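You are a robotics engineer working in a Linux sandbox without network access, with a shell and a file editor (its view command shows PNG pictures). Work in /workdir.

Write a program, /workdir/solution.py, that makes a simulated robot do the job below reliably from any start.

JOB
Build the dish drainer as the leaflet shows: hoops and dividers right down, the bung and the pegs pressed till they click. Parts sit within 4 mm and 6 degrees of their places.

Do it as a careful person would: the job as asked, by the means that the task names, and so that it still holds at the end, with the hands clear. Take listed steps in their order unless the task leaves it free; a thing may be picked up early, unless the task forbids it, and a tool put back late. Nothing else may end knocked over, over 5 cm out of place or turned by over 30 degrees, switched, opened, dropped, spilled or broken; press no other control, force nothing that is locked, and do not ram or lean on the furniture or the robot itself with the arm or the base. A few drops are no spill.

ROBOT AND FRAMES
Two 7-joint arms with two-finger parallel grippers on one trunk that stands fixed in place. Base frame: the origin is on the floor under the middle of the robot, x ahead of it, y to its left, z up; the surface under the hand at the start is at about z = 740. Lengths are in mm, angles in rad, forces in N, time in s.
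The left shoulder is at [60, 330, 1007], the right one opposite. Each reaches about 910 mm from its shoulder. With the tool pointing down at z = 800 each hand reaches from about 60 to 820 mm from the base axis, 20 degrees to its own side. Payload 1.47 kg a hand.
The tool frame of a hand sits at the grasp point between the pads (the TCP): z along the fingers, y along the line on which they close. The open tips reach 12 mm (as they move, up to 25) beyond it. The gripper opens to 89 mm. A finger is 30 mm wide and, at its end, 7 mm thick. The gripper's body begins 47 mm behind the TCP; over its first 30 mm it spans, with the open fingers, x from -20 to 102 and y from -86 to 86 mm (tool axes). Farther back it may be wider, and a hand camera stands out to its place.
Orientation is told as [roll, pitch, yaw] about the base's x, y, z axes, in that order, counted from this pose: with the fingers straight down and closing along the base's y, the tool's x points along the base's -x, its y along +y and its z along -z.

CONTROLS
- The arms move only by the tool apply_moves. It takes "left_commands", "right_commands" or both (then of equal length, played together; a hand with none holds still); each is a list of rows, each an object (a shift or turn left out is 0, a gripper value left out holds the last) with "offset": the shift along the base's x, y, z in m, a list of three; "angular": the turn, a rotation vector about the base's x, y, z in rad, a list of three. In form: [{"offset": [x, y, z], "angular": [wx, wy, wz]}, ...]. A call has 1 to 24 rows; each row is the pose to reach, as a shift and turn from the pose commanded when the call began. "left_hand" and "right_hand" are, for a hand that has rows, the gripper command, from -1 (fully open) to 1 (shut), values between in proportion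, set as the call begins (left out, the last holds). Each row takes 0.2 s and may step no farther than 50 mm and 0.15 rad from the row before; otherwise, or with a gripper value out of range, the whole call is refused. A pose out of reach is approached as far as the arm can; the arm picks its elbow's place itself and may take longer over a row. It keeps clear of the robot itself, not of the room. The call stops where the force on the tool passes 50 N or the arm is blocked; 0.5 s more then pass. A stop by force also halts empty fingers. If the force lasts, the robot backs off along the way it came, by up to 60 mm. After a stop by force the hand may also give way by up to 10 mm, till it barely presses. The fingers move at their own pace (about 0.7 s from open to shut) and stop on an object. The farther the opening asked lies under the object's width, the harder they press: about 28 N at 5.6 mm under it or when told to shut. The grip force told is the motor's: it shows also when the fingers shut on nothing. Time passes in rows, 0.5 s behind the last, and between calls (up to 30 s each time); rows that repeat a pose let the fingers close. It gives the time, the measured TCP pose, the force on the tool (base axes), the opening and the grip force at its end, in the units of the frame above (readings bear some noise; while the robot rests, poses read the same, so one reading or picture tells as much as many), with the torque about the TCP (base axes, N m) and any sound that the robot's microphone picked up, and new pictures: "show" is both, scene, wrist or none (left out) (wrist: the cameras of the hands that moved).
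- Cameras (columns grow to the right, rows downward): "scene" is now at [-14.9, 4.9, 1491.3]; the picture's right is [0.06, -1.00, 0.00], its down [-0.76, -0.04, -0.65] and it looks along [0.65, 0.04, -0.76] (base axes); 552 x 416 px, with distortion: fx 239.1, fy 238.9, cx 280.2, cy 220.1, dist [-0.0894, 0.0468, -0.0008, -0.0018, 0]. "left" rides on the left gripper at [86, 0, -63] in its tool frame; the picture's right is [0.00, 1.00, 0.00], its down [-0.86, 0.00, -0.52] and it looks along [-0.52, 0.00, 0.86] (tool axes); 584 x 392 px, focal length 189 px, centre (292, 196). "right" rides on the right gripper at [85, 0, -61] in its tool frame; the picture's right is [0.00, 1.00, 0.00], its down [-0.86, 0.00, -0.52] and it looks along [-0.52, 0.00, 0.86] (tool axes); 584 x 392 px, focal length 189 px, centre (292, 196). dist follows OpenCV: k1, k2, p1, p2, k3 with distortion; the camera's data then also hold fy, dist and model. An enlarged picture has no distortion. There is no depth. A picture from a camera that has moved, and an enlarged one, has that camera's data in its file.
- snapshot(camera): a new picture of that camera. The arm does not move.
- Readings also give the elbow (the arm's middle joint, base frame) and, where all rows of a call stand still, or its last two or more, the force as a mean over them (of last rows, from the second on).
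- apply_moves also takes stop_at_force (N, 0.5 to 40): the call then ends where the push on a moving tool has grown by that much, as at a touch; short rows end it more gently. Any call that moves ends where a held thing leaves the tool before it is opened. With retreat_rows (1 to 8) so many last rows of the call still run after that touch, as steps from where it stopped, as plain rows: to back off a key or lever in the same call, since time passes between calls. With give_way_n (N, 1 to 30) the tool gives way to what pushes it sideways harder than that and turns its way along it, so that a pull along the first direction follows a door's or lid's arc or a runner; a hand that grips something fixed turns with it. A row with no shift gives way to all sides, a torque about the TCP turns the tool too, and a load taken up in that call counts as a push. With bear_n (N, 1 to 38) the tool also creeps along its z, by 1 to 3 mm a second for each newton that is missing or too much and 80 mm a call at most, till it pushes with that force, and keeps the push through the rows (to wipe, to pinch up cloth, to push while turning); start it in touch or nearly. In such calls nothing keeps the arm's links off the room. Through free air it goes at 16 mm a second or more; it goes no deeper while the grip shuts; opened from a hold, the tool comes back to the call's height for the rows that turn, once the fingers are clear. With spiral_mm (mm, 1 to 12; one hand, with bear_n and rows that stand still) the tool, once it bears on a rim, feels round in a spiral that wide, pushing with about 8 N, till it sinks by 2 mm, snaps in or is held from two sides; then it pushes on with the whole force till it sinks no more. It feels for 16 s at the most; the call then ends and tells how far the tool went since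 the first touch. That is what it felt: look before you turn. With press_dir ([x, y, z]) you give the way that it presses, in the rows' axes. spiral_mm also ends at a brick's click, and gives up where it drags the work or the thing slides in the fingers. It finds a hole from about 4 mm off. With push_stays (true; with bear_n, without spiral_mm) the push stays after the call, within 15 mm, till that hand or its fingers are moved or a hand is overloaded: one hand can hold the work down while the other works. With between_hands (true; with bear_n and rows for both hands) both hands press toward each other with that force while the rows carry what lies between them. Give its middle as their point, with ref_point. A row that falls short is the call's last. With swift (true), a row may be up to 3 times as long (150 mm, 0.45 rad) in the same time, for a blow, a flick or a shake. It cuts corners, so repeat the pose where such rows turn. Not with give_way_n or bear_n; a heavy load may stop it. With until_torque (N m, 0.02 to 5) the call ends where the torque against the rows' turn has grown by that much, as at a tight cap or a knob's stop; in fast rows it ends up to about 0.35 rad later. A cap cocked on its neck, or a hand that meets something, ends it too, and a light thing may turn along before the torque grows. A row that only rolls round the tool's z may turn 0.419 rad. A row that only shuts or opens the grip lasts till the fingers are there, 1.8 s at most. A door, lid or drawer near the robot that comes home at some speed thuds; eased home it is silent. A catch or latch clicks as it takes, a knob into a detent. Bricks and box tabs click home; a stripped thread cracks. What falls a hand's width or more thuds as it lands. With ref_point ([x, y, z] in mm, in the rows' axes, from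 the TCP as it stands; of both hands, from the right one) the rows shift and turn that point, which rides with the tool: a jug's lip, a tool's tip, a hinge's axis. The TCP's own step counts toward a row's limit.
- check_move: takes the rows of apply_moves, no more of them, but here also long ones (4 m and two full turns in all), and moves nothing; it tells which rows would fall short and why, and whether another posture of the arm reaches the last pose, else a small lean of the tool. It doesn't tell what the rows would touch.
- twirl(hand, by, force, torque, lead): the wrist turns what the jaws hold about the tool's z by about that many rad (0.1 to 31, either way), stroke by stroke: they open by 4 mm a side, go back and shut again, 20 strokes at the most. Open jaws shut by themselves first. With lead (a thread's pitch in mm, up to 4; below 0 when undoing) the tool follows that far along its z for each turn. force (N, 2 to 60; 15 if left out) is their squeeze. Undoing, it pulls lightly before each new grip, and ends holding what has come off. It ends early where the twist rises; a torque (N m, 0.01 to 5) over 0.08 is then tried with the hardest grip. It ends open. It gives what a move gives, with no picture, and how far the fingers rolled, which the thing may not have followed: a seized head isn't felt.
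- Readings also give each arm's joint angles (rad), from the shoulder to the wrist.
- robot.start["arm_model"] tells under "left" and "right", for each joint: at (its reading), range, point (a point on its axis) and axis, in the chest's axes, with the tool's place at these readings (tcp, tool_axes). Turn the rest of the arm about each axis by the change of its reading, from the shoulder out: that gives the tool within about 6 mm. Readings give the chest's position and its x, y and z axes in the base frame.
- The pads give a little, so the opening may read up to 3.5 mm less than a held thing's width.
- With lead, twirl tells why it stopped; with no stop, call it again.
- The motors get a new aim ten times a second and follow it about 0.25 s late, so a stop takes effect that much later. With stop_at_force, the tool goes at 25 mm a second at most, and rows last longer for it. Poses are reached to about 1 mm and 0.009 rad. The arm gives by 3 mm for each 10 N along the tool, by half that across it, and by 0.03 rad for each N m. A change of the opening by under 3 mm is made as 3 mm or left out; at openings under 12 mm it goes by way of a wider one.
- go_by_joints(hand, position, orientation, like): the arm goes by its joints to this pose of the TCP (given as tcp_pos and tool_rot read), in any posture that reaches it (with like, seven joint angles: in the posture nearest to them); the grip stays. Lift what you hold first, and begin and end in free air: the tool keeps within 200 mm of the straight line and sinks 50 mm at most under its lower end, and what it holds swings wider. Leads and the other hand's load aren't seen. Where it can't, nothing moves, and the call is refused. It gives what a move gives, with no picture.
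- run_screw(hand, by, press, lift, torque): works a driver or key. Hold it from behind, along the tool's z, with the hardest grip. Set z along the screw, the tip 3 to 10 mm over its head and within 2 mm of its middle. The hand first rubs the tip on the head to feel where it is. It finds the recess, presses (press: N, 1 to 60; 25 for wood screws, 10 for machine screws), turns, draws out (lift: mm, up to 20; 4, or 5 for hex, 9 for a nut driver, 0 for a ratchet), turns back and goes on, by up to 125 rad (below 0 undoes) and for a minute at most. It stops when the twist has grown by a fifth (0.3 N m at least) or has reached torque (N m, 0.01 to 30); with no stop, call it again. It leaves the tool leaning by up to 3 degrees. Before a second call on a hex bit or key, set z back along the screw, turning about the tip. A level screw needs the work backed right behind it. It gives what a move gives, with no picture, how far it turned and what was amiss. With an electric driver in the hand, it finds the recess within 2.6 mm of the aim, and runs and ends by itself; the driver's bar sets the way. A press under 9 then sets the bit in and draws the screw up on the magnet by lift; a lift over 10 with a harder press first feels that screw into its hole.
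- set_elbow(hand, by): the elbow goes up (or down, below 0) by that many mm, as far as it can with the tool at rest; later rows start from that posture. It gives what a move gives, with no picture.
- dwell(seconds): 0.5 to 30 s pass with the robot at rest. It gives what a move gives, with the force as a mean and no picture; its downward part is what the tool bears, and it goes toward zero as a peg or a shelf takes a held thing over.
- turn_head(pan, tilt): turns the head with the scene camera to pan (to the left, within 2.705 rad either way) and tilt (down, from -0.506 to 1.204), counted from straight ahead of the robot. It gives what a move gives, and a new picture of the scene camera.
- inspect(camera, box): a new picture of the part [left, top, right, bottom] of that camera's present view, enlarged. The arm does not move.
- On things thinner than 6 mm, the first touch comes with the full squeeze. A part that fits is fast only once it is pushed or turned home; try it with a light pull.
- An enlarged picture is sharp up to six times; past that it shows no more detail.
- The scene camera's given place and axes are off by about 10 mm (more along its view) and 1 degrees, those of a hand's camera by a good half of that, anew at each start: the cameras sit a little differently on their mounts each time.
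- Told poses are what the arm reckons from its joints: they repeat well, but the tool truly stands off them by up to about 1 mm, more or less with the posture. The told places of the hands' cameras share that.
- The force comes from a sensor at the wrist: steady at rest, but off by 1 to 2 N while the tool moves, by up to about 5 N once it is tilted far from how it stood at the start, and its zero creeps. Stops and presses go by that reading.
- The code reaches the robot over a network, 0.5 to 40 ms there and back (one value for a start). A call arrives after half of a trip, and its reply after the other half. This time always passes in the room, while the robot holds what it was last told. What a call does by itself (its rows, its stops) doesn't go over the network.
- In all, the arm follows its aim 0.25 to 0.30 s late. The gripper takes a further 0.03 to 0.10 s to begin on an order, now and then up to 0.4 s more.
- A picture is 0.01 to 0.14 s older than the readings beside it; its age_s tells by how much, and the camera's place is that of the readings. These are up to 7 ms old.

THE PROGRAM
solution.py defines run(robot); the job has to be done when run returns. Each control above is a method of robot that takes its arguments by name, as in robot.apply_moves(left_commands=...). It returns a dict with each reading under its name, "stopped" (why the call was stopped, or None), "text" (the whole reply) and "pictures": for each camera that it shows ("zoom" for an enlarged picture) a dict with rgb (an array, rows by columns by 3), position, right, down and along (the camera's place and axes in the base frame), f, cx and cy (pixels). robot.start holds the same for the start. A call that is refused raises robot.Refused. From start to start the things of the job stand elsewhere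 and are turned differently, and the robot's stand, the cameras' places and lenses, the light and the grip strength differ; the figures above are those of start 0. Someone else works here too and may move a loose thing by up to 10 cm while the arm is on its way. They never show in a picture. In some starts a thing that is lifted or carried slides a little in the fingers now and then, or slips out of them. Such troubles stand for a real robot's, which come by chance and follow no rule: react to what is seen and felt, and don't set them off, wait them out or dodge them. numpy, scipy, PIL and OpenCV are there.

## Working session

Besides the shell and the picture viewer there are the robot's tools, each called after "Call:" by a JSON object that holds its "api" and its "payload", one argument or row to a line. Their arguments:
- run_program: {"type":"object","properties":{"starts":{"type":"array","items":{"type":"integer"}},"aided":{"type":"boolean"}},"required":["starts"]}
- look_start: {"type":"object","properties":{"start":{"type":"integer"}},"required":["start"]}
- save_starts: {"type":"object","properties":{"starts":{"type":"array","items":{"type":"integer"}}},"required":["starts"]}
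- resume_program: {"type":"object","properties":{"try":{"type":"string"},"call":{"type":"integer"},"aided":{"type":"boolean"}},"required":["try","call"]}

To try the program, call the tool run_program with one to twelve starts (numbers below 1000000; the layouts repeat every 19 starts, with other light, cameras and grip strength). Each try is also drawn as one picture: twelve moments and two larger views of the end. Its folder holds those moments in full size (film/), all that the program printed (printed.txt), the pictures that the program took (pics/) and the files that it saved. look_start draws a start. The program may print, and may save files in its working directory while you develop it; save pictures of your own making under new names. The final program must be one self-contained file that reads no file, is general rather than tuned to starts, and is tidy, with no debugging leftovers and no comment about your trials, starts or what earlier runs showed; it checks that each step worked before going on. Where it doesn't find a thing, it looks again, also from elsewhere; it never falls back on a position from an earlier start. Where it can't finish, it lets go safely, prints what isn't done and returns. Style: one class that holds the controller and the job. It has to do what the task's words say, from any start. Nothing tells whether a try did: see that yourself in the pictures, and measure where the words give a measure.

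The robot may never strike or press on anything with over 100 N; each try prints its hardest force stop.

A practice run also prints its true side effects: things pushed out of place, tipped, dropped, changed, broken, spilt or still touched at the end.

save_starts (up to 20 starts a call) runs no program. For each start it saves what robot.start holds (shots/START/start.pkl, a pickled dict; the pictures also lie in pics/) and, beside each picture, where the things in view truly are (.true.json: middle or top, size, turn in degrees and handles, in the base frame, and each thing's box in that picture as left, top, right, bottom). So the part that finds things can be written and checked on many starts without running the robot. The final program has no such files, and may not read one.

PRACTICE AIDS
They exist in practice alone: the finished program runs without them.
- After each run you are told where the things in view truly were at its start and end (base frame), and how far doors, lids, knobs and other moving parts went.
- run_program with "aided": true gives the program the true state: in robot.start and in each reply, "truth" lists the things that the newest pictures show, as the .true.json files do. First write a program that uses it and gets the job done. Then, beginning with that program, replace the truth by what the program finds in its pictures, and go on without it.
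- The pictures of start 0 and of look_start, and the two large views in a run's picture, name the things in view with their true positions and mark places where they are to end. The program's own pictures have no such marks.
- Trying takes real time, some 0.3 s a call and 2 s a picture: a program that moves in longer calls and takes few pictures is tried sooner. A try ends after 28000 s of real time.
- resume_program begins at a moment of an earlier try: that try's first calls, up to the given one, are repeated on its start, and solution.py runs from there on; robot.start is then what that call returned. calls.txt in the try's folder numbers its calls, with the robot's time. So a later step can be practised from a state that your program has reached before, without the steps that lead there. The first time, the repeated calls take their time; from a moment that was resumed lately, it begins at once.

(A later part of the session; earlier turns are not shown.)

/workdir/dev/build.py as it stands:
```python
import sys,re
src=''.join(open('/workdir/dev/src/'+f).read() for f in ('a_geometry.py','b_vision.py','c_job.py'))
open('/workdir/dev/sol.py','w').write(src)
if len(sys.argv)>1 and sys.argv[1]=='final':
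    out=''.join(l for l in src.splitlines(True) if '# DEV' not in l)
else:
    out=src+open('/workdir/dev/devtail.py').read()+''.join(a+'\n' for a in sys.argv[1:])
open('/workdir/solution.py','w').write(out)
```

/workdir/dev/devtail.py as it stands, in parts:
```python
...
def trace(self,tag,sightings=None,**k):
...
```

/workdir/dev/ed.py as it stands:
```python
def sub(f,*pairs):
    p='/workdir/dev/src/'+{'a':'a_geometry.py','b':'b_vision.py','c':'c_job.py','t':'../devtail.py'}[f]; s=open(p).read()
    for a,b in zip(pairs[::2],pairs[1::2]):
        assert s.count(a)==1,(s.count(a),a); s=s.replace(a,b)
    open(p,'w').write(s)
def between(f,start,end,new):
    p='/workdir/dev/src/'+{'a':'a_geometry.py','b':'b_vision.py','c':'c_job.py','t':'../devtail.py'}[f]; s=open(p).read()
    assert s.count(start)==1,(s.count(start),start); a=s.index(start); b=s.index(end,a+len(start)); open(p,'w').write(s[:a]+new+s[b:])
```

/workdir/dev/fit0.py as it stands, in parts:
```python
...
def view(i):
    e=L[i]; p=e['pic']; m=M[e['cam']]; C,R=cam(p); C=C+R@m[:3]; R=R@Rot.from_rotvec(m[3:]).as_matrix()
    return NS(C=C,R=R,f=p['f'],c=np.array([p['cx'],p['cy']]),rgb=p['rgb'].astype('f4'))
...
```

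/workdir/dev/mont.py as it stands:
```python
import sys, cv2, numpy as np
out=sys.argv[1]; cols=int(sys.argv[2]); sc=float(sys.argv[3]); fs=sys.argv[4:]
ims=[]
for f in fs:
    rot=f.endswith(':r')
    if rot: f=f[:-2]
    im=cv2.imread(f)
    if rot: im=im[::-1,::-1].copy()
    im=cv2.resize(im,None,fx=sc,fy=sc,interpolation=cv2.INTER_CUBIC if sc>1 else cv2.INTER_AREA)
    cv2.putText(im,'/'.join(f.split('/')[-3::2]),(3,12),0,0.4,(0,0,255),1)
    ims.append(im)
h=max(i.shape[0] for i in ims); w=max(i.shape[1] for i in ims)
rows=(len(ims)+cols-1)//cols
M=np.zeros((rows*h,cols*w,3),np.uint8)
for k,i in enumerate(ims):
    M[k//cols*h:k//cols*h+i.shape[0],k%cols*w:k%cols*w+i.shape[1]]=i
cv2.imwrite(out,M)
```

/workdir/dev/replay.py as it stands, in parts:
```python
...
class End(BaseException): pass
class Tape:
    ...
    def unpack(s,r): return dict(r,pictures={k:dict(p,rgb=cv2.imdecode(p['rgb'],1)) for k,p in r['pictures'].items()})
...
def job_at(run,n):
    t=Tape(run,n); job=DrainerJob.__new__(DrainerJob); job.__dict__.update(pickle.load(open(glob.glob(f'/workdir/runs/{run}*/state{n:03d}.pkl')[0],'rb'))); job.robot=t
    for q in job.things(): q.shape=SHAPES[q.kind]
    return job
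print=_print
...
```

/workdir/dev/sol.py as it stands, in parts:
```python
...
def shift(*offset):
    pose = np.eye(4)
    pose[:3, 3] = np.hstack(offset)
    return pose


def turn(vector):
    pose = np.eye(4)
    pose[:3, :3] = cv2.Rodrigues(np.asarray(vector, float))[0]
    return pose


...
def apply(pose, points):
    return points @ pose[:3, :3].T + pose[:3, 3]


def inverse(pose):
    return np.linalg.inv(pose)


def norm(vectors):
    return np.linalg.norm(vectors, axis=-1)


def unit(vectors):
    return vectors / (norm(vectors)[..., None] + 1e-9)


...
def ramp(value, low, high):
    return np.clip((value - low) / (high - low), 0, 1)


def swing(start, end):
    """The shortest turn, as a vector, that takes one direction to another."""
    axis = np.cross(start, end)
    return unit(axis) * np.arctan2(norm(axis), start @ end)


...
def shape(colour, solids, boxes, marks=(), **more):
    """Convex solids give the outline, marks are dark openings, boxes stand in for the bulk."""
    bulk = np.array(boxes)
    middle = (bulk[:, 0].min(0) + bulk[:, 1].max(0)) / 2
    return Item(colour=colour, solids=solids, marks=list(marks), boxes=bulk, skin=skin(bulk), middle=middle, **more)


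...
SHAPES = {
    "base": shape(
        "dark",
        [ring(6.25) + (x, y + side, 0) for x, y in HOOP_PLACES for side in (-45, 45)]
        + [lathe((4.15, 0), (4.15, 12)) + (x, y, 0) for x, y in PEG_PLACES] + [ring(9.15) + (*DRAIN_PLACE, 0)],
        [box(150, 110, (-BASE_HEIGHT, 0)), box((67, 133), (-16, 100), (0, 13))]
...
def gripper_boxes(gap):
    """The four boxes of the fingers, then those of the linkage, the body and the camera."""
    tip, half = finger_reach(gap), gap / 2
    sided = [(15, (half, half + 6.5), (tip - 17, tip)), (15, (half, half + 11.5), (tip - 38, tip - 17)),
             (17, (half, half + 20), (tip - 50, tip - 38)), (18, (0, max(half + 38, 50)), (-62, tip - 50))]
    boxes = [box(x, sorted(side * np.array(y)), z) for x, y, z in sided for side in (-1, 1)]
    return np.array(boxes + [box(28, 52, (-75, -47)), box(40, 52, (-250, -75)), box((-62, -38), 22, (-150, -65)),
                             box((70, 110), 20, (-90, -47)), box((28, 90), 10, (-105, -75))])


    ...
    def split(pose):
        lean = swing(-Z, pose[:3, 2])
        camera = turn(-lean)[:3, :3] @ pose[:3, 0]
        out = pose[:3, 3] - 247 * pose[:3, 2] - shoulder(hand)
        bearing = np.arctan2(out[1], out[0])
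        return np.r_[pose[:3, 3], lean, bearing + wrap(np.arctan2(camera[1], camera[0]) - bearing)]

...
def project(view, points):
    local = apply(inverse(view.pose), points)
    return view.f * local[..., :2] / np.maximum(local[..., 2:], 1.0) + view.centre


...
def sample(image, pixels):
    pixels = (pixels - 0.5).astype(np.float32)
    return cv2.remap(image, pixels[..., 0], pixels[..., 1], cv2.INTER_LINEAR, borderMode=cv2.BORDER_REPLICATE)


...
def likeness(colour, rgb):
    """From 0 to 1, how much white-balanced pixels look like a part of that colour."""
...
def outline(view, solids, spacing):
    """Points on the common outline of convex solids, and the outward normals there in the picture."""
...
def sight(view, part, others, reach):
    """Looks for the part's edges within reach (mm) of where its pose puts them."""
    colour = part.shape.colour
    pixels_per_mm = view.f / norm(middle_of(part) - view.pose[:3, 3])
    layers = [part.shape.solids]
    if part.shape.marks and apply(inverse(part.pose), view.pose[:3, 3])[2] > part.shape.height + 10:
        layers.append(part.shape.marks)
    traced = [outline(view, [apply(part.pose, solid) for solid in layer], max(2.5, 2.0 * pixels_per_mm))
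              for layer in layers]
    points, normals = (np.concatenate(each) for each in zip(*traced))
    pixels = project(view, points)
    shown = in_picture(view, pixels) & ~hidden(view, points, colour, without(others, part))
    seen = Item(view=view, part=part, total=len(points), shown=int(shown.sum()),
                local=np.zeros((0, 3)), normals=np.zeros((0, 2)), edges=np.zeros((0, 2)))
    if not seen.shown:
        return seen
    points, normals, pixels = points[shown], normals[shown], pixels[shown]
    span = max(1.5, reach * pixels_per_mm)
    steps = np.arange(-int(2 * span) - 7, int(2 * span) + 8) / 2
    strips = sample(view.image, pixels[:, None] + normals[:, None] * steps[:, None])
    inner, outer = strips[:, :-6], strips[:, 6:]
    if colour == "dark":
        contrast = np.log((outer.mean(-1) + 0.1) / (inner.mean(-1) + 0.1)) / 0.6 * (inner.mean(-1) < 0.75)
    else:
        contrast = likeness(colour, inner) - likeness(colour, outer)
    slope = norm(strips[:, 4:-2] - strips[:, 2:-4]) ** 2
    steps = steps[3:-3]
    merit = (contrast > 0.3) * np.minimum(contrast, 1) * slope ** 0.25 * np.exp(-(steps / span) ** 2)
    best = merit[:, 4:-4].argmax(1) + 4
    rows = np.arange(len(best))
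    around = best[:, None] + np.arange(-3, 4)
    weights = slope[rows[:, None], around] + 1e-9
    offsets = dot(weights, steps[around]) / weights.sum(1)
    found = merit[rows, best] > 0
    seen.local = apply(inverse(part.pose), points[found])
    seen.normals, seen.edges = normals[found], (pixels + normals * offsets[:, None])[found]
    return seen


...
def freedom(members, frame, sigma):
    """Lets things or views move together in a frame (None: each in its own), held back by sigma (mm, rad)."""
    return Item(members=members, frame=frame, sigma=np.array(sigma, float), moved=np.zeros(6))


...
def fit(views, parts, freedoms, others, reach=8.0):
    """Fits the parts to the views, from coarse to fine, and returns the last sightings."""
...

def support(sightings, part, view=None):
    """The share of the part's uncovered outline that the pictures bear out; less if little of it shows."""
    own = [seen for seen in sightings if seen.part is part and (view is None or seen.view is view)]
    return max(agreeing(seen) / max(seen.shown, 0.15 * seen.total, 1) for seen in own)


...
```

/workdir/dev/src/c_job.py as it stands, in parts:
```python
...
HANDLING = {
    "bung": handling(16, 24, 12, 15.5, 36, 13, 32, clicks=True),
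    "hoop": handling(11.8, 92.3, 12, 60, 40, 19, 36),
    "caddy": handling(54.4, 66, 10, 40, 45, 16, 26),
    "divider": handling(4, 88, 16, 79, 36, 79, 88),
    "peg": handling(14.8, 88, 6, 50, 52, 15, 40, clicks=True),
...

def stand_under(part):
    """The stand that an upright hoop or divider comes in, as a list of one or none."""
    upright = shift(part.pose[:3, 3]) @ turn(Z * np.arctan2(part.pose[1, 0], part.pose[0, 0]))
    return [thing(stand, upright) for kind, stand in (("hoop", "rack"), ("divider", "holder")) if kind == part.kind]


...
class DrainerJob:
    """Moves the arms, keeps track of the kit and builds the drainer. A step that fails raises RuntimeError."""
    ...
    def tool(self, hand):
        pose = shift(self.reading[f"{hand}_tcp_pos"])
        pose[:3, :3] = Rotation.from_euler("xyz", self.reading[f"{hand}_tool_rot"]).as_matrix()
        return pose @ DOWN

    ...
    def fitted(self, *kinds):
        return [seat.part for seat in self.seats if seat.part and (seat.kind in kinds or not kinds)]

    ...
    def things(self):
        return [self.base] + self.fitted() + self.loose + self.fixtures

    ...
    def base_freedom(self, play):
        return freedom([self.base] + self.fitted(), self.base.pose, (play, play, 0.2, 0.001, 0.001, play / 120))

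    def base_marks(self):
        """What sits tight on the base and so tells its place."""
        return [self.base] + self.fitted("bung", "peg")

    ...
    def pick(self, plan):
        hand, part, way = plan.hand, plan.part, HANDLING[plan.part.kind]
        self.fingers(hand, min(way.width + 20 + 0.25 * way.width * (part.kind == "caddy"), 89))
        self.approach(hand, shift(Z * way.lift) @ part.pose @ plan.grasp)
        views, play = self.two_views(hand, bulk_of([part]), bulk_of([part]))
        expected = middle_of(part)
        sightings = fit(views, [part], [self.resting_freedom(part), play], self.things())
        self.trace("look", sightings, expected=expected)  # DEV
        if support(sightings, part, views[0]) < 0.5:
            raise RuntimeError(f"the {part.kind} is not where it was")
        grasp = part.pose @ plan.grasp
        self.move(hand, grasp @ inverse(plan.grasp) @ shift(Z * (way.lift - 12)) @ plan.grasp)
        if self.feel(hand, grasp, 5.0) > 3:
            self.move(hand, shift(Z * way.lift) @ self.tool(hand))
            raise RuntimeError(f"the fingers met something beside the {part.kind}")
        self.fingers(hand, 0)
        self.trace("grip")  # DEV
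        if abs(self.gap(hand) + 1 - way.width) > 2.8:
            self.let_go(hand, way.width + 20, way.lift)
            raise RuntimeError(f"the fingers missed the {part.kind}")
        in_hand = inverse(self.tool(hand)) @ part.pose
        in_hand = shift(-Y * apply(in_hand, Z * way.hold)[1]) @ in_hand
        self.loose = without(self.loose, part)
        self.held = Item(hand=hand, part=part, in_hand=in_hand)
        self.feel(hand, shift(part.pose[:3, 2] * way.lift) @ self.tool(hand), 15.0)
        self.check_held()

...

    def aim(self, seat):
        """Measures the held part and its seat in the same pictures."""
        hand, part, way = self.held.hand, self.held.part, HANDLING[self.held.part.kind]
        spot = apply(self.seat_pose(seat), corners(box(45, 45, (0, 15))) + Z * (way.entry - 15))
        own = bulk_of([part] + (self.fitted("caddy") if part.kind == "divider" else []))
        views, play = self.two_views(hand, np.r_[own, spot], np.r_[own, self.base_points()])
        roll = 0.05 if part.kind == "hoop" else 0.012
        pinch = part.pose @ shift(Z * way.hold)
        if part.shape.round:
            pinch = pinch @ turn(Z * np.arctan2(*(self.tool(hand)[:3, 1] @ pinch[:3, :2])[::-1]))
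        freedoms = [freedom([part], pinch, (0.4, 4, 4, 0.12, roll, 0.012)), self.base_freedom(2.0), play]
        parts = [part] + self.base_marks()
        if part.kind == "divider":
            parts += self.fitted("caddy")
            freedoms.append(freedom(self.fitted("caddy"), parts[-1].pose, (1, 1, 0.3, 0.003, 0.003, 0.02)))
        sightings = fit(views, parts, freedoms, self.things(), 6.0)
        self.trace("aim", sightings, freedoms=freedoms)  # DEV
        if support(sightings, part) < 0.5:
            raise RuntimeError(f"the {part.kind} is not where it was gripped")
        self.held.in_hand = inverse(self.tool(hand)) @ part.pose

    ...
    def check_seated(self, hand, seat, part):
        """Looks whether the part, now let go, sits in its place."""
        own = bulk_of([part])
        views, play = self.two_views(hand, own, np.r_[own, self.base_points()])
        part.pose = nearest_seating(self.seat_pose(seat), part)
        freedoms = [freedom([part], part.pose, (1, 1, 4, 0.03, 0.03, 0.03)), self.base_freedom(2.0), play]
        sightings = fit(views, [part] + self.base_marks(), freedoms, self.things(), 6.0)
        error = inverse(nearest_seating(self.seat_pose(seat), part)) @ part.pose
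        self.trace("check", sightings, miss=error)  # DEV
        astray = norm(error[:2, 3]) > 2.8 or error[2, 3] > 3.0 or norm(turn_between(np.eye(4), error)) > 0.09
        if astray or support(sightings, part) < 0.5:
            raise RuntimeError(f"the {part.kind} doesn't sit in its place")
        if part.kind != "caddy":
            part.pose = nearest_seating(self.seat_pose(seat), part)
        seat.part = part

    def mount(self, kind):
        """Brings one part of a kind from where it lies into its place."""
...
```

Call:
{"api": "run_program", "payload": {
  "starts": [23]
}}

```text
start 23: the program ran to its end; ended at 232 s after 179 calls; force stops 0; side effects: none; picture: runs/014_start23/film.png
truly, at the start (base frame, mm): drainer base middle [577.0, 16.0, 769.0], turned -91.0 degrees; plate hoop middle [659.0, 220.0, 802.0], turned -91.0 degrees; plate hoop middle [659.0, 263.0, 802.0], turned -91.0 degrees; plate hoop middle [660.0, 306.0, 802.0], turned -91.0 degrees; plate hoop middle [660.0, 349.0, 802.0], turned -91.0 degrees; plate hoop middle [661.0, 392.0, 802.0], turned -91.0 degrees; flatware caddy middle [714.0, -330.0, 792.0], turned 95.0 degrees; caddy divider middle [504.0, 247.0, 800.0], turned -91.0 degrees; caddy divider middle [505.0, 327.0, 800.0], turned -91.0 degrees; glass peg middle [485.0, -183.0, 803.0], turned -91.0 degrees; glass peg middle [484.0, -241.0, 803.0], turned -91.0 degrees; glass peg middle [484.0, -299.0, 803.0], turned -91.0 degrees; glass peg middle [483.0, -357.0, 803.0], turned -91.0 degrees; drain bung middle [584.0, -394.0, 767.0], turned 77.0 degrees; beige kit board middle [587.0, 16.0, 758.0], turned -91.0 degrees
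truly, at the end (base frame, mm): drainer base middle [576.0, 15.0, 769.0], turned -91.0 degrees; plate hoop middle [618.0, -3.0, 808.0], turned -91.0 degrees; plate hoop middle [618.0, 31.0, 808.0], turned -91.0 degrees; plate hoop middle [618.0, 65.0, 808.0], turned -91.0 degrees; plate hoop middle [619.0, 99.0, 808.0], turned -91.0 degrees; plate hoop middle [619.0, 133.0, 808.0], turned -91.0 degrees; flatware caddy middle [616.0, -86.0, 814.0], turned 89.0 degrees; caddy divider middle [504.0, 247.0, 800.0], turned -91.0 degrees; caddy divider middle [505.0, 327.0, 800.0], turned -91.0 degrees; glass peg middle [485.0, -183.0, 803.0], turned -91.0 degrees; glass peg middle [484.0, -241.0, 803.0], turned -91.0 degrees; glass peg middle [484.0, -299.0, 803.0], turned -91.0 degrees; glass peg middle [483.0, -357.0, 803.0], turned -91.0 degrees; drain bung middle [505.0, -106.0, 779.0], turned 85.0 degrees; beige kit board middle [587.0, 16.0, 758.0], turned -91.0 degrees; dish drainer leaflet middle [882.0, -4.0, 873.0], turned -91.0 degrees
plays [0.6, 0.4, 0.5, 0.3, 0.5, 0.4, 0.6, 0.5, 0.0]
Traceback (most recent call last):
  File "solution.py", line 1247, in run
    DrainerJob(tap).build()
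    ~~~~~~~~~~~~~~~~~~~~~^^
  File "solution.py", line 1169, in build
    self.mount(kind)
    ~~~~~~~~~~^^^^^^
  File "solution.py", line 1159, in mount
    self.check_seated(hand, seat, part)
    ~~~~~~~~~~~~~~~~~^^^^^^^^^^^^^^^^^^
  File "solution.py", line 1141, in check_seated
    raise RuntimeError(f"the {part.kind} doesn't sit in its place")
RuntimeError: the caddy doesn't sit in its place

calls 179 real 349 cpu 9
```

```bash
cd /workdir && grep -v "cand\|calib" runs/014_*/trace.txt | cut -c1-200 | sed -n '13,200p' | grep -v "^ "; ls runs/014*/v1[67]*
```

```text
52 t78 plan hoop left tilt 0 cost 11 q4 [1.57, 1.32] q7 [0.2 0.5]
59 t91 look l:hoo 141/152 s:hoo 150/150 at [659.2 221.  801.7] d [ 0.6  0.2 -0.2] lean [-0.3 -0.1]
62 t95 grip p [658.3 220.3 856.9] F [0.  0.3 0.3] gap 11.6 g 27.5 
67 t100 aim l:hoo 118/125 l:bas 272/274 s:hoo 102/102 s:bas 281/281 [ 0.1  2.  -0.3][-1.3  0.1 -0.1] [0.4 0.5 0. ][ 0. -0. -0.] [ 0.4 -0.4  0.2]
68 t102 line miss [ 0.2 -0.  -0. ] [0. 0. 0.]
69 t103 down h 0.8 p [620.4  -2.7 864.1] F [0.  0.4 0.5] gap 11.6 g 27.6 
70 t106 press p [618.8  -3.9 863.3] F [-2.5  0.9 11.1] gap 11.6 g 27.8 
71 t107 press p [618.3  -2.  863.5] F [ 2.4 -1.3  1.7] gap 11.6 g 28.0 
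71 t107 down h 0.2 p [618.3  -2.  863.5] F [ 2.4 -1.3  1.7] gap 11.6 g 28.0 
75 t110 check l:hoo 149/156 l:bas 218/218 s:hoo 149/152 s:bas 261/261 miss [ 0.3  0.4 -0.5] [-0.3  0.1 -0. ]
75 t110 plan hoop left tilt 0 cost 21 q4 [1.6, 1.42] q7 [0.1 0.5]
79 t115 look l:hoo 142/153 s:hoo 147/147 at [659.3 263.8 801.7] d [ 0.3 -0.  -0.2] lean [-0.2 -0. ]
82 t119 grip p [659.4 263.2 856.6] F [0.1 0.2 0.4] gap 12.0 g 27.9 
87 t124 aim l:hoo 109/122 l:bas 207/210 s:hoo 103/103 s:bas 249/251 [ 0.1  0.6 -0.3][ 0.2 -0.2 -0.4] [0.  0.3 0. ][ 0. -0. -0.] [ 0.1 -0.3  0.1]
88 t126 line miss [ 0.2 -0.9 -0. ] [0. 0. 0.]
89 t126 line miss [-0.1  0.4 -0. ] [0. 0. 0.]
90 t128 down h 13.4 p [618.9  30.3 876.6] F [-0.1  0.3 -0.3] gap 11.6 g 27.6 
91 t130 press p [618.8  30.9 862.3] F [-0.1  0.1 10. ] gap 11.6 g 28.1 
92 t132 press p [618.1  31.4 862.4] F [ 2.4 -0.2  2. ] gap 11.6 g 28.0 
92 t132 down h -0.8 p [618.1  31.4 862.4] F [ 2.4 -0.2  2. ] gap 11.6 g 28.0 
96 t134 check l:hoo 148/156 l:bas 203/203 s:hoo 136/142 s:bas 223/223 miss [ 0.4  0.4 -0.6] [-0.6  0.1  0. ]
96 t134 plan hoop left tilt 0 cost 21 q4 [1.62, 1.51] q7 [0.  0.4]
100 t139 look l:hoo 141/153 s:hoo 146/147 at [660.  307.  801.7] d [ 0.5  0.2 -0.2] lean [-0.3 -0.1]
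103 t143 grip p [660.3 307.1 856.8] F [0.2 0.3 0.4] gap 12.0 g 27.7 
108 t149 aim l:hoo 108/122 l:bas 137/142 s:hoo 106/107 s:bas 218/219 [ 0.1  0.5 -0.1][ 0.4  0.6 -0. ] [ 0.1  0.6 -0. ][ 0.  0. -0.] [ 0.1 -0.4  0.2]
109 t150 line miss [ 0.1  0.3 -0. ] [0. 0. 0.]
110 t152 down h 14.2 p [620.   64.5 877.3] F [ 0.5  0.1 -0.1] gap 11.6 g 27.6 
111 t154 press p [619.7  64.8 862.1] F [-1.3  0.8 10.9] gap 11.6 g 27.8 
112 t156 press p [619.   65.3 862.4] F [ 1.5 -1.2  2.8] gap 11.6 g 27.8 
112 t156 down h -0.7 p [619.   65.3 862.4] F [ 1.5 -1.2  2.8] gap 11.6 g 27.8 
116 t157 check l:hoo 149/156 l:bas 115/115 s:hoo 129/129 s:bas 188/188 miss [ 0.5 -0.  -0.4] [-1.  -0.  -0.1]
116 t157 plan hoop left tilt 0 cost 21 q4 [1.61, 1.58] q7 [-0.   0.4]
120 t162 look l:hoo 143/154 s:hoo 136/136 at [660.2 349.7 801.7] d [ 0.4 -0.1 -0.2] lean [-0.2 -0.1]
123 t165 grip p [660.  349.6 856.7] F [0.4 0.3 0.2] gap 11.6 g 27.7 
128 t172 aim l:hoo 108/122 l:bas 67/72 s:hoo 129/129 s:bas 185/188 [ 0.1  0.6 -0.3][0.1 0.4 0.2] [0.3 0.9 0. ][0. 0. 0.] [ 0.4 -0.6 -0. ]
129 t172 line miss [ 0.   0.6 -0. ] [0. 0. 0.]
130 t174 down h 13.8 p [620.3  98.6 877.2] F [0.4 0.1 0.1] gap 11.6 g 28.4 
131 t176 press p [619.9  98.8 862.8] F [-1.4  0.   8.6] gap 11.6 g 27.9 
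132 t178 press p [618.   99.7 862.9] F [ 1.1 -0.9  3.1] gap 11.6 g 28.3 
132 t178 down h -0.5 p [618.   99.7 862.9] F [ 1.1 -0.9  3.1] gap 11.6 g 28.3 
136 t180 check l:hoo 146/157 l:bas 62/62 s:hoo 130/131 s:bas 155/155 miss [ 0.6 -0.3 -0.5] [-1.3 -0.  -0. ]
136 t180 plan hoop left tilt 0 cost 16 q4 [1.6, 1.65] q7 [-0.1  0.3]
140 t184 look l:hoo 140/152 s:hoo 179/179 at [661.2 392.8 801.6] d [ 1.5  0.4 -0.3] lean [-0.3 -0.2]
143 t188 grip p [661.2 392.9 856.5] F [0.1 0.3 0.4] gap 11.6 g 27.7 
148 t194 aim l:hoo 101/121 l:bas 25/29 s:hoo 136/136 s:bas 151/153 [ 0.1  1.5 -0.3][-0.1  0.6  0.3] [0.1 0.8 0. ][-0. -0. -0.] [ 0.2 -0.6  0.2]
149 t195 line miss [ 0.1 -0.5 -0. ] [0. 0. 0.]
150 t196 down h 14.4 p [622.5 133.1 877.5] F [0.  0.3 0. ] gap 11.6 g 27.6 
151 t198 press p [621.2 132.9 862.5] F [-2.9  0.8  9.2] gap 11.6 g 27.9 
152 t200 press p [620.1 134.4 862.5] F [ 2.4 -1.   2.1] gap 11.6 g 28.6 
152 t200 down h -0.6 p [620.1 134.4 862.5] F [ 2.4 -1.   2.1] gap 11.6 g 28.6 
156 t202 check l:hoo 146/154 l:bas 10/10 s:hoo 145/145 s:bas 118/118 miss [ 0.3  0.1 -0.4] [-0.5  0.1 -0.1]
156 t202 plan caddy right tilt 0 cost 7 q4 [1.33, 1.58] q7 [-0.1  0.4]
163 t212 look r:cad 249/359 s:cad 293/311 at [ 713.  -329.4  789.9] d [-1.3  0.8 -2.4] lean [-0.4  0.1]
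166 t217 grip p [ 713.1 -329.4  825.9] F [-0.3  0.4 -0.7] gap 54.9 g 27.6 
171 t223 aim r:cad 87/163 r:bas 0/0 s:cad 99/140 s:bas 118/118 [-1.1 -1.8  1.4][ 1.8 -1.4 -0.4] [ 0.   0.1 -0. ][-0.  0.  0.] [ 0.1  0.  -0.1]
172 t224 line miss [ 0.   0.2 -0. ] [0. 0. 0.]
173 t226 down h -0.4 p [615.6 -82.7 849.1] F [-0.2 -0.8  2.6] gap 54.9 g 27.5 
174 t228 press p [616.5 -82.5 847.7] F [ 0.4 -0.7 10.7] gap 54.9 g 27.7 
175 t230 press p [614.9 -83.  848.2] F [1.4 0.4 2.3] gap 54.9 g 28.2 
175 t230 down h -1.3 p [614.9 -83.  848.2] F [1.4 0.4 2.3] gap 54.9 g 28.2 
179 t232 check r:cad 240/334 r:bas 11/11 s:cad 130/225 s:bas 118/118 miss [-0.2  5.4 -3.2] [ 3.2 -0.6 -0.7]
Traceback (most recent call last):
RuntimeError: the caddy doesn't sit in its place

calls 179 real 349 cpu 9
runs/014_start23/v163_look.jpg
runs/014_start23/v171_aim.jpg
runs/014_start23/v179_check.jpg
```

```bash
cd /workdir && python3 dev/mont.py /tmp/m.png 1 1 runs/014*/v163_look.jpg runs/014*/v171_aim.jpg runs/014*/v179_check.jpg
```

```text
(no output)
```

View /tmp/m.png

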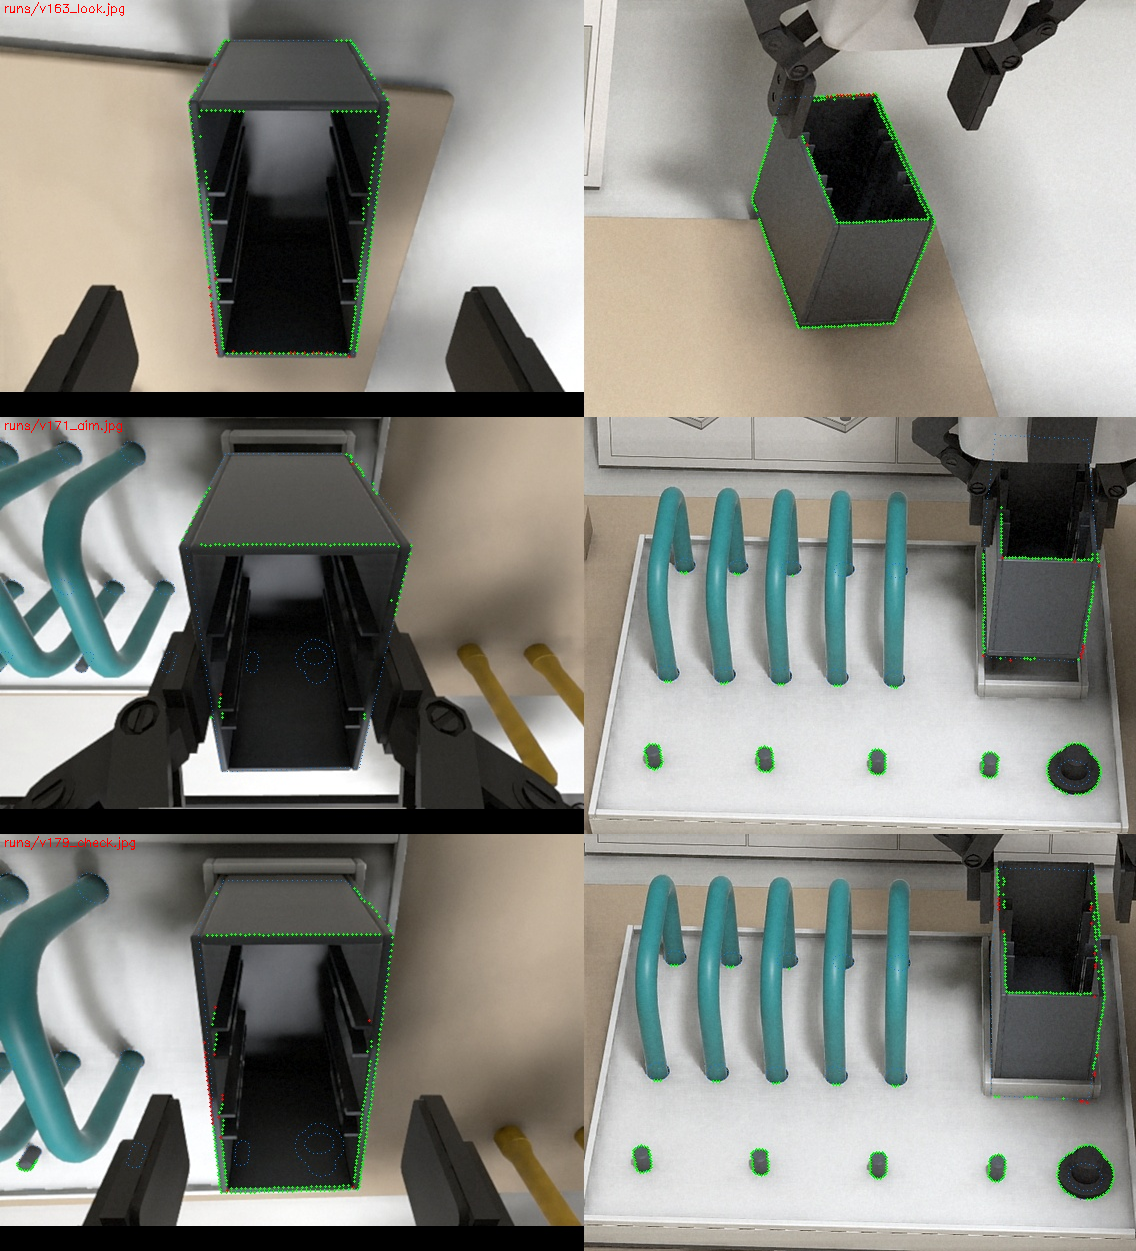

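```bash
cd /workdir/dev && python3 - <<'E'
from ed import *
sub('b','''def support(sightings, part, view=None):''','''def best_fit(views, parts, freedoms, others, nudges, reach=6.0):
    """Fits anew from each nudge (a motion in the base frame) of the first part, and keeps the best fit."""
    members = [member for free in freedoms for member in free.members]
    start, trials = [member.pose for member in members], []
    for nudge in nudges:
        for member, pose in zip(members, start):
            member.pose = nudge @ pose if member is parts[0] else pose
        for free in freedoms:
            free.moved = np.zeros(6)
        sightings = fit(views, parts, freedoms, others, reach)
        trials.append((sum(map(agreeing, sightings)), sightings, [member.pose for member in members]))
    _, sightings, poses = max(trials, key=lambda trial: trial[0])
    for member, pose in zip(members, poses):
        member.pose = pose
    return sightings


def support(sightings, part, view=None):''')
sub('c','''    def aim(self, seat):''','''    def aim(self, seat):''')
between('c','        roll = 0.05 if part.kind == "hoop" else 0.012','        self.trace("aim"','''        roll = {"hoop": 0.05, "caddy": 1e-4}.get(part.kind, 0.012)
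        pinch = part.pose @ shift(Z * way.hold)
        if part.shape.round:
            pinch = pinch @ turn(Z * np.arctan2(*(self.tool(hand)[:3, 1] @ pinch[:3, :2])[::-1]))
        freedoms = [freedom([part], pinch, (0.4, 4, 4, 0.12, roll, min(roll, 0.012))), self.base_freedom(2.0), play]
        parts = [part] + self.base_marks()
        if part.kind == "divider":
            parts += self.fitted("caddy")
            freedoms.append(seated_freedom(parts[-1]))
        sightings = best_fit(views, parts, freedoms, self.things(), nudges_for(part))
''')
between('c','        freedoms = [freedom([part], part.pose, (1, 1, 4, 0.03','        error = inverse','''        freedoms = [seated_freedom(part), self.base_freedom(2.0), play]
        sightings = best_fit(views, [part] + self.base_marks(), freedoms, self.things(), nudges_for(part))
''')
sub('c','''def stand_under(part):''','''def seated_freedom(part):
    """The caddy can only slide in its pocket; any other part may also lean or stand proud."""
    sigma = (1.5, 1.5, 0.02, 1e-4, 1e-4, 0.02) if part.kind == "caddy" else (1, 1, 4, 0.03, 0.03, 0.03)
    return freedom([part], part.pose, sigma)


def nudges_for(part):
    """Starts for a fit; the caddy needs several, as the two edges of its rim look alike."""
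    steps = (0, -2.5, 2.5) if part.kind == "caddy" else (0,)
    return [shift(part.pose[:3, :2] @ step) for step in product(steps, repeat=2)]


def squared_up(kind, in_hand):
    """A part's pose in the hand once the pads have closed on it and drawn it into line."""
    pinch = in_hand @ shift(Z * HANDLING[kind].hold)
    if kind in ("caddy", "divider"):
        change = swing(pinch[:3, 0], Y * np.sign(pinch[1, 0]))
    else:
        axis = pinch[:3, 2 if SHAPES[kind].round else 1]
        change = swing(axis, unit(axis * (1, 0, 1)))
    return shift(pinch[:3, 3] * (1, 0, 1)) @ turn(change) @ shift(-pinch[:3, 3]) @ in_hand


def stand_under(part):''',
'''        in_hand = inverse(self.tool(hand)) @ part.pose
        in_hand = shift(-Y * apply(in_hand, Z * way.hold)[1]) @ in_hand
''','''        in_hand = squared_up(part.kind, inverse(self.tool(hand)) @ part.pose)
''')
E
python3 build.py && cat > t_from.py <<'E'
# replay a tape from a saved state: t_from.py RUN N kind
exec(open('/workdir/dev/replay.py').read().split("if __name__")[0])
j=job_at(sys.argv[1],int(sys.argv[2]))
try:
    for k in sys.argv[3:]: j.mount(k)
except (End,RuntimeError) as e: print(e)
E
python3 t_from.py 014 156 caddy
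```

```text
156 t202 plan caddy right tilt 0 cost 7 q4 [1.33, 1.58] q7 [-0.1  0.4]
163 t212 look r:cad 249/359 s:cad 293/311 at [ 713.  -329.4  789.9] d [-1.3  0.8 -2.4] lean [-0.4  0.1]
166 t217 grip p [ 713.1 -329.4  825.9] F [-0.3  0.4 -0.7] gap 54.9 g 27.6 
171 t223 aim r:cad 107/174 r:bas 1/1 s:cad 75/139 s:bas 118/118 [-3.1 -3.3  3.3][ 1. -0. -0.] [1.5 0.1 0. ][-0.  0.  0.] [ 1.5  0.  -0.2]
172 t224 line miss [-5.4  2.6 -0. ] [0. 0. 0.]
173 t226 line miss [-5.4  2.   0. ] [0. 0. 0.]
175 t230 down h -1.8 p [614.9 -83.  848.2] F [1.4 0.4 2.3] gap 54.9 g 28.2 
176 t231 press p [613.8 -84.  846.1] F [ 0.  -0.2 -0.4] gap 65.3 g 0.0 
177 t232 press p [613.5 -83.9 891.4] F [-0.1 -0.2 -0.2] gap 65.3 g 0.0 
tape ends/diverges at 178: apply_moves vs inspect
```

```bash
cd /workdir/dev && cat > t_raw.py <<'E'
import sys,pickle,glob,cv2,numpy as np
log=pickle.load(open(glob.glob(f'/workdir/runs/{sys.argv[1]}*/tape.pkl')[0],'rb'))
ims=[]
for n in sys.argv[3:]:
    im=cv2.imdecode(log[int(n)][2]['pictures']['zoom']['rgb'],1)[...,::-1]
    im=(255*(im/255.)**float(sys.argv[2])).astype('u1'); ims.append(cv2.copyMakeBorder(im,0,420-im.shape[0],0,590-im.shape[1],0))
if len(ims)%2: ims.append(ims[0]*0)
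cv2.imwrite('/tmp/m.png',np.vstack([np.hstack(ims[i:i+2]) for i in range(0,len(ims),2)]))
E
python3 t_raw.py 014 0.55 170 171 178 179
```

```text
(no output)
```

View /tmp/m.png

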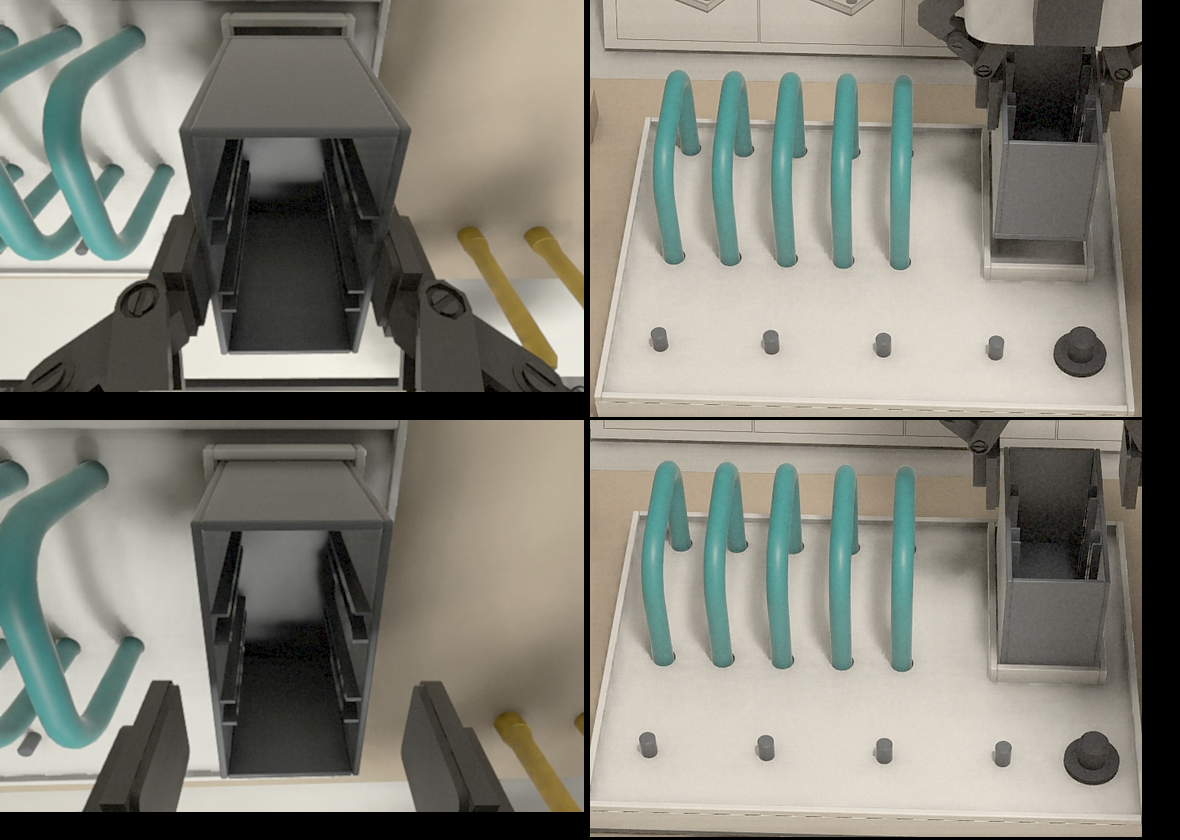

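```bash
cd /workdir/dev && python3 - <<'E'
from ed import *
between('b','    layers = [part.shape.solids]','    pixels = project(view, points)\n    shown','''    spacing = max(2.5, 2.0 * pixels_per_mm)
    points, normals = outline(view, [apply(part.pose, solid) for solid in part.shape.solids], spacing)
    if part.shape.marks and apply(inverse(part.pose), view.pose[:3, 3])[2] > part.shape.height + 10:
        # The edge of an opening counts only where it can't be mistaken for the outline.
        inner, inward = outline(view, [apply(part.pose, mark) for mark in part.shape.marks], spacing)
        apart = norm(project(view, inner)[:, None] - project(view, points)).min(1) > 7 * pixels_per_mm
        points, normals = np.r_[points, inner[apart]], np.r_[normals, inward[apart]]
''')
between('c','def nudges_for(part):','def squared_up','')
sub('c','best_fit(views, parts, freedoms, self.things(), nudges_for(part))','fit(views, parts, freedoms, self.things(), 6.0)',
'best_fit(views, [part] + self.base_marks(), freedoms, self.things(), nudges_for(part))','fit(views, [part] + self.base_marks(), freedoms, self.things(), 6.0)')
E
python3 build.py && python3 t_from.py 014 156 caddy;  python3 mont.py /tmp/m.png 1 1 /tmp/v/r/v163_look.jpg /tmp/v/r/v171_aim.jpg /tmp/v/r/v179_check.jpg
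```

```text
156 t202 plan caddy right tilt 0 cost 7 q4 [1.33, 1.58] q7 [-0.1  0.4]
163 t212 look r:cad 160/227 s:cad 245/249 at [ 713.1 -329.4  790. ] d [-1.2  0.8 -2.3] lean [-0.4  0.1]
166 t217 grip p [ 713.1 -329.4  825.9] F [-0.3  0.4 -0.7] gap 54.9 g 27.6 
171 t223 aim r:cad 79/129 r:bas 0/0 s:cad 67/134 s:bas 118/118 [-0.2  0.2  0.2][ 3.2 -0.  -0. ] [-0.4 -0.2 -0. ][-0.  0.  0.] [-0.4  0.2 -0.2]
172 t224 line miss [ 3.2  1.9 -0. ] [0. 0. 0.]
173 t226 line miss [3.2 1.2 0. ] [0. 0. 0.]
175 t230 down h -2.3 p [614.9 -83.  848.2] F [1.4 0.4 2.3] gap 54.9 g 28.2 
176 t231 press p [613.8 -84.  846.1] F [ 0.  -0.2 -0.4] gap 65.3 g 0.0 
177 t232 press p [613.5 -83.9 891.4] F [-0.1 -0.2 -0.2] gap 65.3 g 0.0 
tape ends/diverges at 178: apply_moves vs inspect[ WARN:0@0.011] global loadsave.cpp:275 findDecoder imread_('/tmp/v/r/v179_check.jpg'): can't open/read file: check file path/integrity
Traceback (most recent call last):
  File "/workdir/dev/mont.py", line 9, in <module>
    im=cv2.resize(im,None,fx=sc,fy=sc,interpolation=cv2.INTER_CUBIC if sc>1 else cv2.INTER_AREA)
cv2.error: OpenCV(4.12.0) /io/opencv/modules/imgproc/src/resize.cpp:4208: error: (-215:Assertion failed) !ssize.empty() in function 'resize'
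```

```bash
cd /workdir/dev && python3 mont.py /tmp/m.png 1 1.3 /tmp/v/r/v163_look.jpg /tmp/v/r/v171_aim.jpg
```

```text
(no output)
```

View /tmp/m.png

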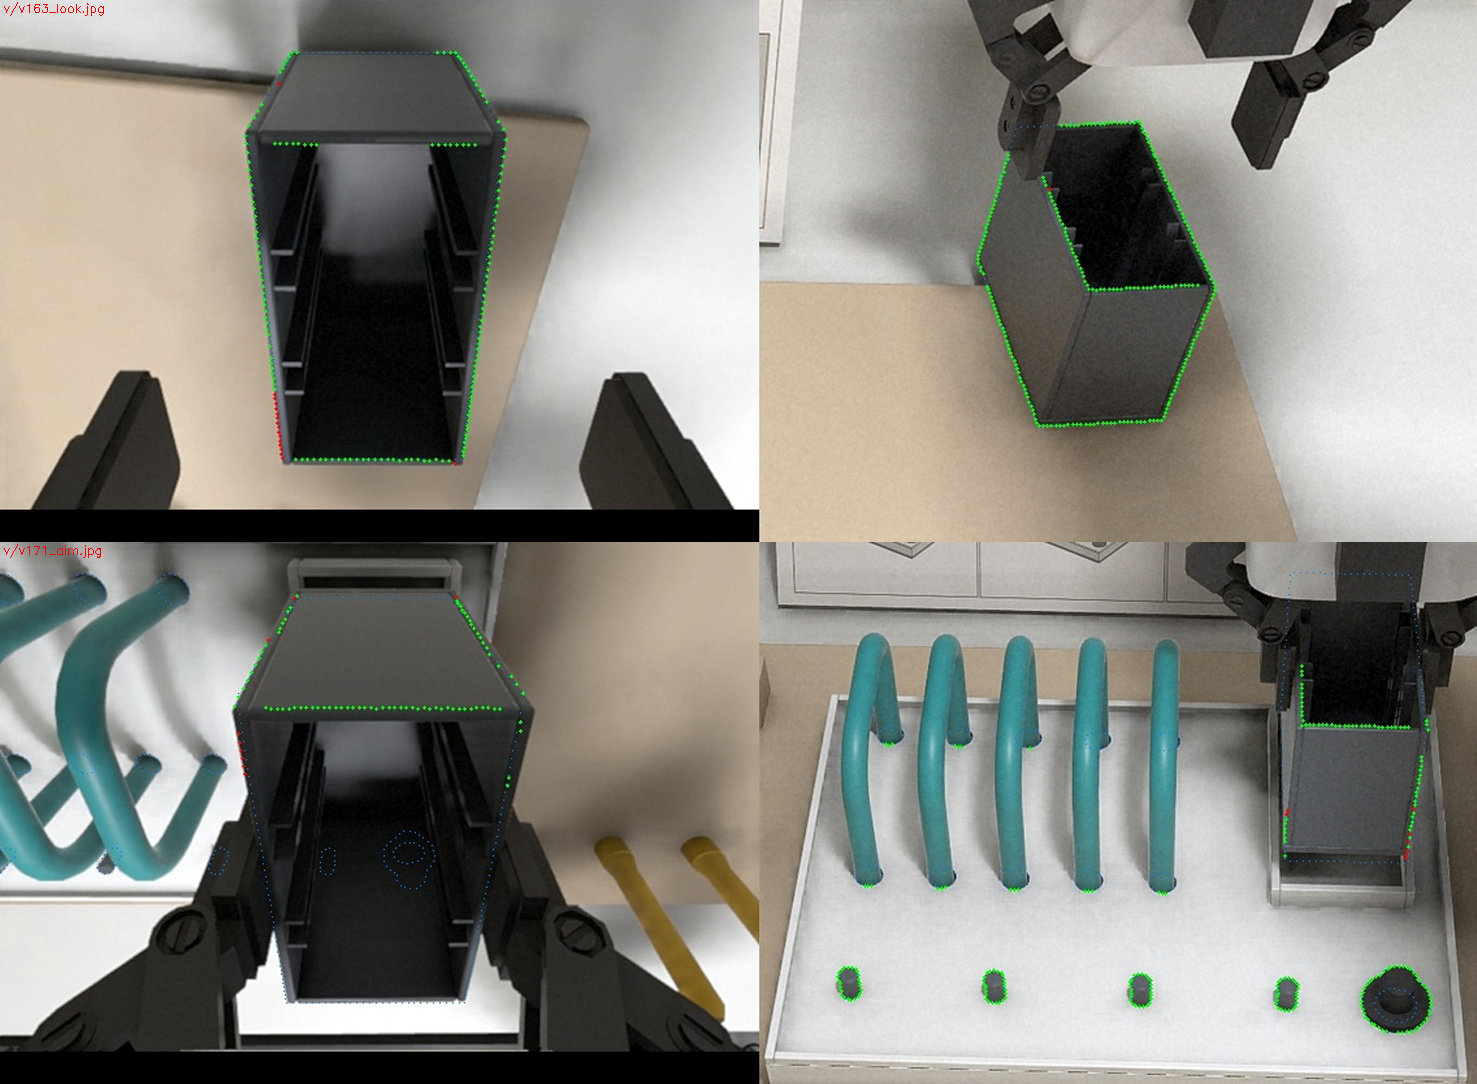

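```bash
cd /workdir/dev && python3 - <<'E'
from ed import *
between('b','    steps = np.arange(-int(2 * span) - 7','    slope = norm','''    steps = np.arange(-int(2 * span) - 7, int(2 * span) + 8) / 2
    spots = pixels[:, None] + normals[:, None] * steps[:, None]
    strips = sample(view.image, spots)
    inner, outer = strips[:, :-6], strips[:, 6:]
    if colour == "dark":
        contrast = np.log((outer.mean(-1) + 0.1) / (inner.mean(-1) + 0.1)) / 0.6 * (inner.mean(-1) < 0.75)
    else:
        contrast = likeness(colour, inner) - likeness(colour, outer)
    if part.shape.marks:
        # A grey wall may be lighter than a shadow, and a step with a further one behind it is only its rim.
        behind = sample(view.image, spots[:, 6:] + normals[:, None] * 3.0 * pixels_per_mm)
        contrast = np.maximum(contrast * ramp((outer - behind).mean(-1), -0.3, -0.12), -0.7 * contrast)
''')
sub('a','(18, (0, max(half + 38, 50)), (-62, tip - 50))]','(18, (max(half - 15, 0), max(half + 38, 50)), (-62, tip - 50))]')
E
python3 build.py && cat > t_sec.py <<'E'
# run single looks from tapes: re-run the fits of a run with the present code, moves taken from the tape regardless
exec(open('/workdir/dev/replay.py').read().split("if __name__")[0])
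class Loose(Tape):
    def __getattr__(s,name):
        def call(**k):
            if s.n+1>=len(s.log): raise End('end')
            if name=='inspect':
                while s.log[s.n+1][0]!='inspect':
                    s.n+=1; s.job.reading=s.unpack(s.log[s.n][2])
                    if s.n+1>=len(s.log): raise End('end')
                s.n+=1; return s.unpack(s.log[s.n][2])
            if s.log[s.n+1][0]!='inspect': s.n+=1
            m=s.n
            while s.log[m][0]=='inspect': m-=1
            return s.unpack(s.log[m][2])
        return call
def ins(self,seat): self.aim(seat)
j=job_at(sys.argv[1],int(sys.argv[2])); j.robot.__class__=Loose; j.robot.job=j
look=DrainerJob.look
def look2(self,camera,*a):
    s=self.robot
    while s.n+1<len(s.log) and s.log[s.n+1][0]!='inspect': s.n+=1; self.reading=s.unpack(s.log[s.n][2])
    if self.held: self.held.part.pose=self.tool(self.held.hand)@self.held.in_hand
    return look(self,camera,*a)
DrainerJob.look=look2; DrainerJob.insert=ins; DrainerJob.check_held=lambda s:None
try:
    for k in sys.argv[3:]: j.mount(k)
except (End,RuntimeError) as e: print(e)
E
python3 t_sec.py 014 156 caddy;  python3 mont.py /tmp/m.png 1 1 /tmp/v/r/v163_look.jpg /tmp/v/r/v171_aim.jpg /tmp/v/r/v179_check.jpg
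```

```text
156 t202 plan caddy right tilt 0 cost 7 q4 [1.33, 1.58] q7 [-0.1  0.4]
163 t212 look r:cad 180/227 s:cad 244/249 at [ 713.  -329.5  790. ] d [-1.3  0.7 -2.3] lean [-0.3  0.1]
166 t217 grip p [ 713.1 -329.4  825.9] F [-0.3  0.4 -0.7] gap 54.9 g 27.6 
171 t223 aim r:cad 118/155 r:bas 0/0 s:cad 111/131 s:bas 118/118 [-0.6 -1.2  2.9][ 0.2 -0.  -0. ] [ 0.3 -0.4 -0. ][-0.  0.  0.] [ 0.3  0.4 -0.4]
179 t232 check r:cad 186/198 r:bas 11/11 s:cad 110/120 s:bas 118/118 miss [-0.4  1.3 -0.1] [-0.  0.  0.]
```

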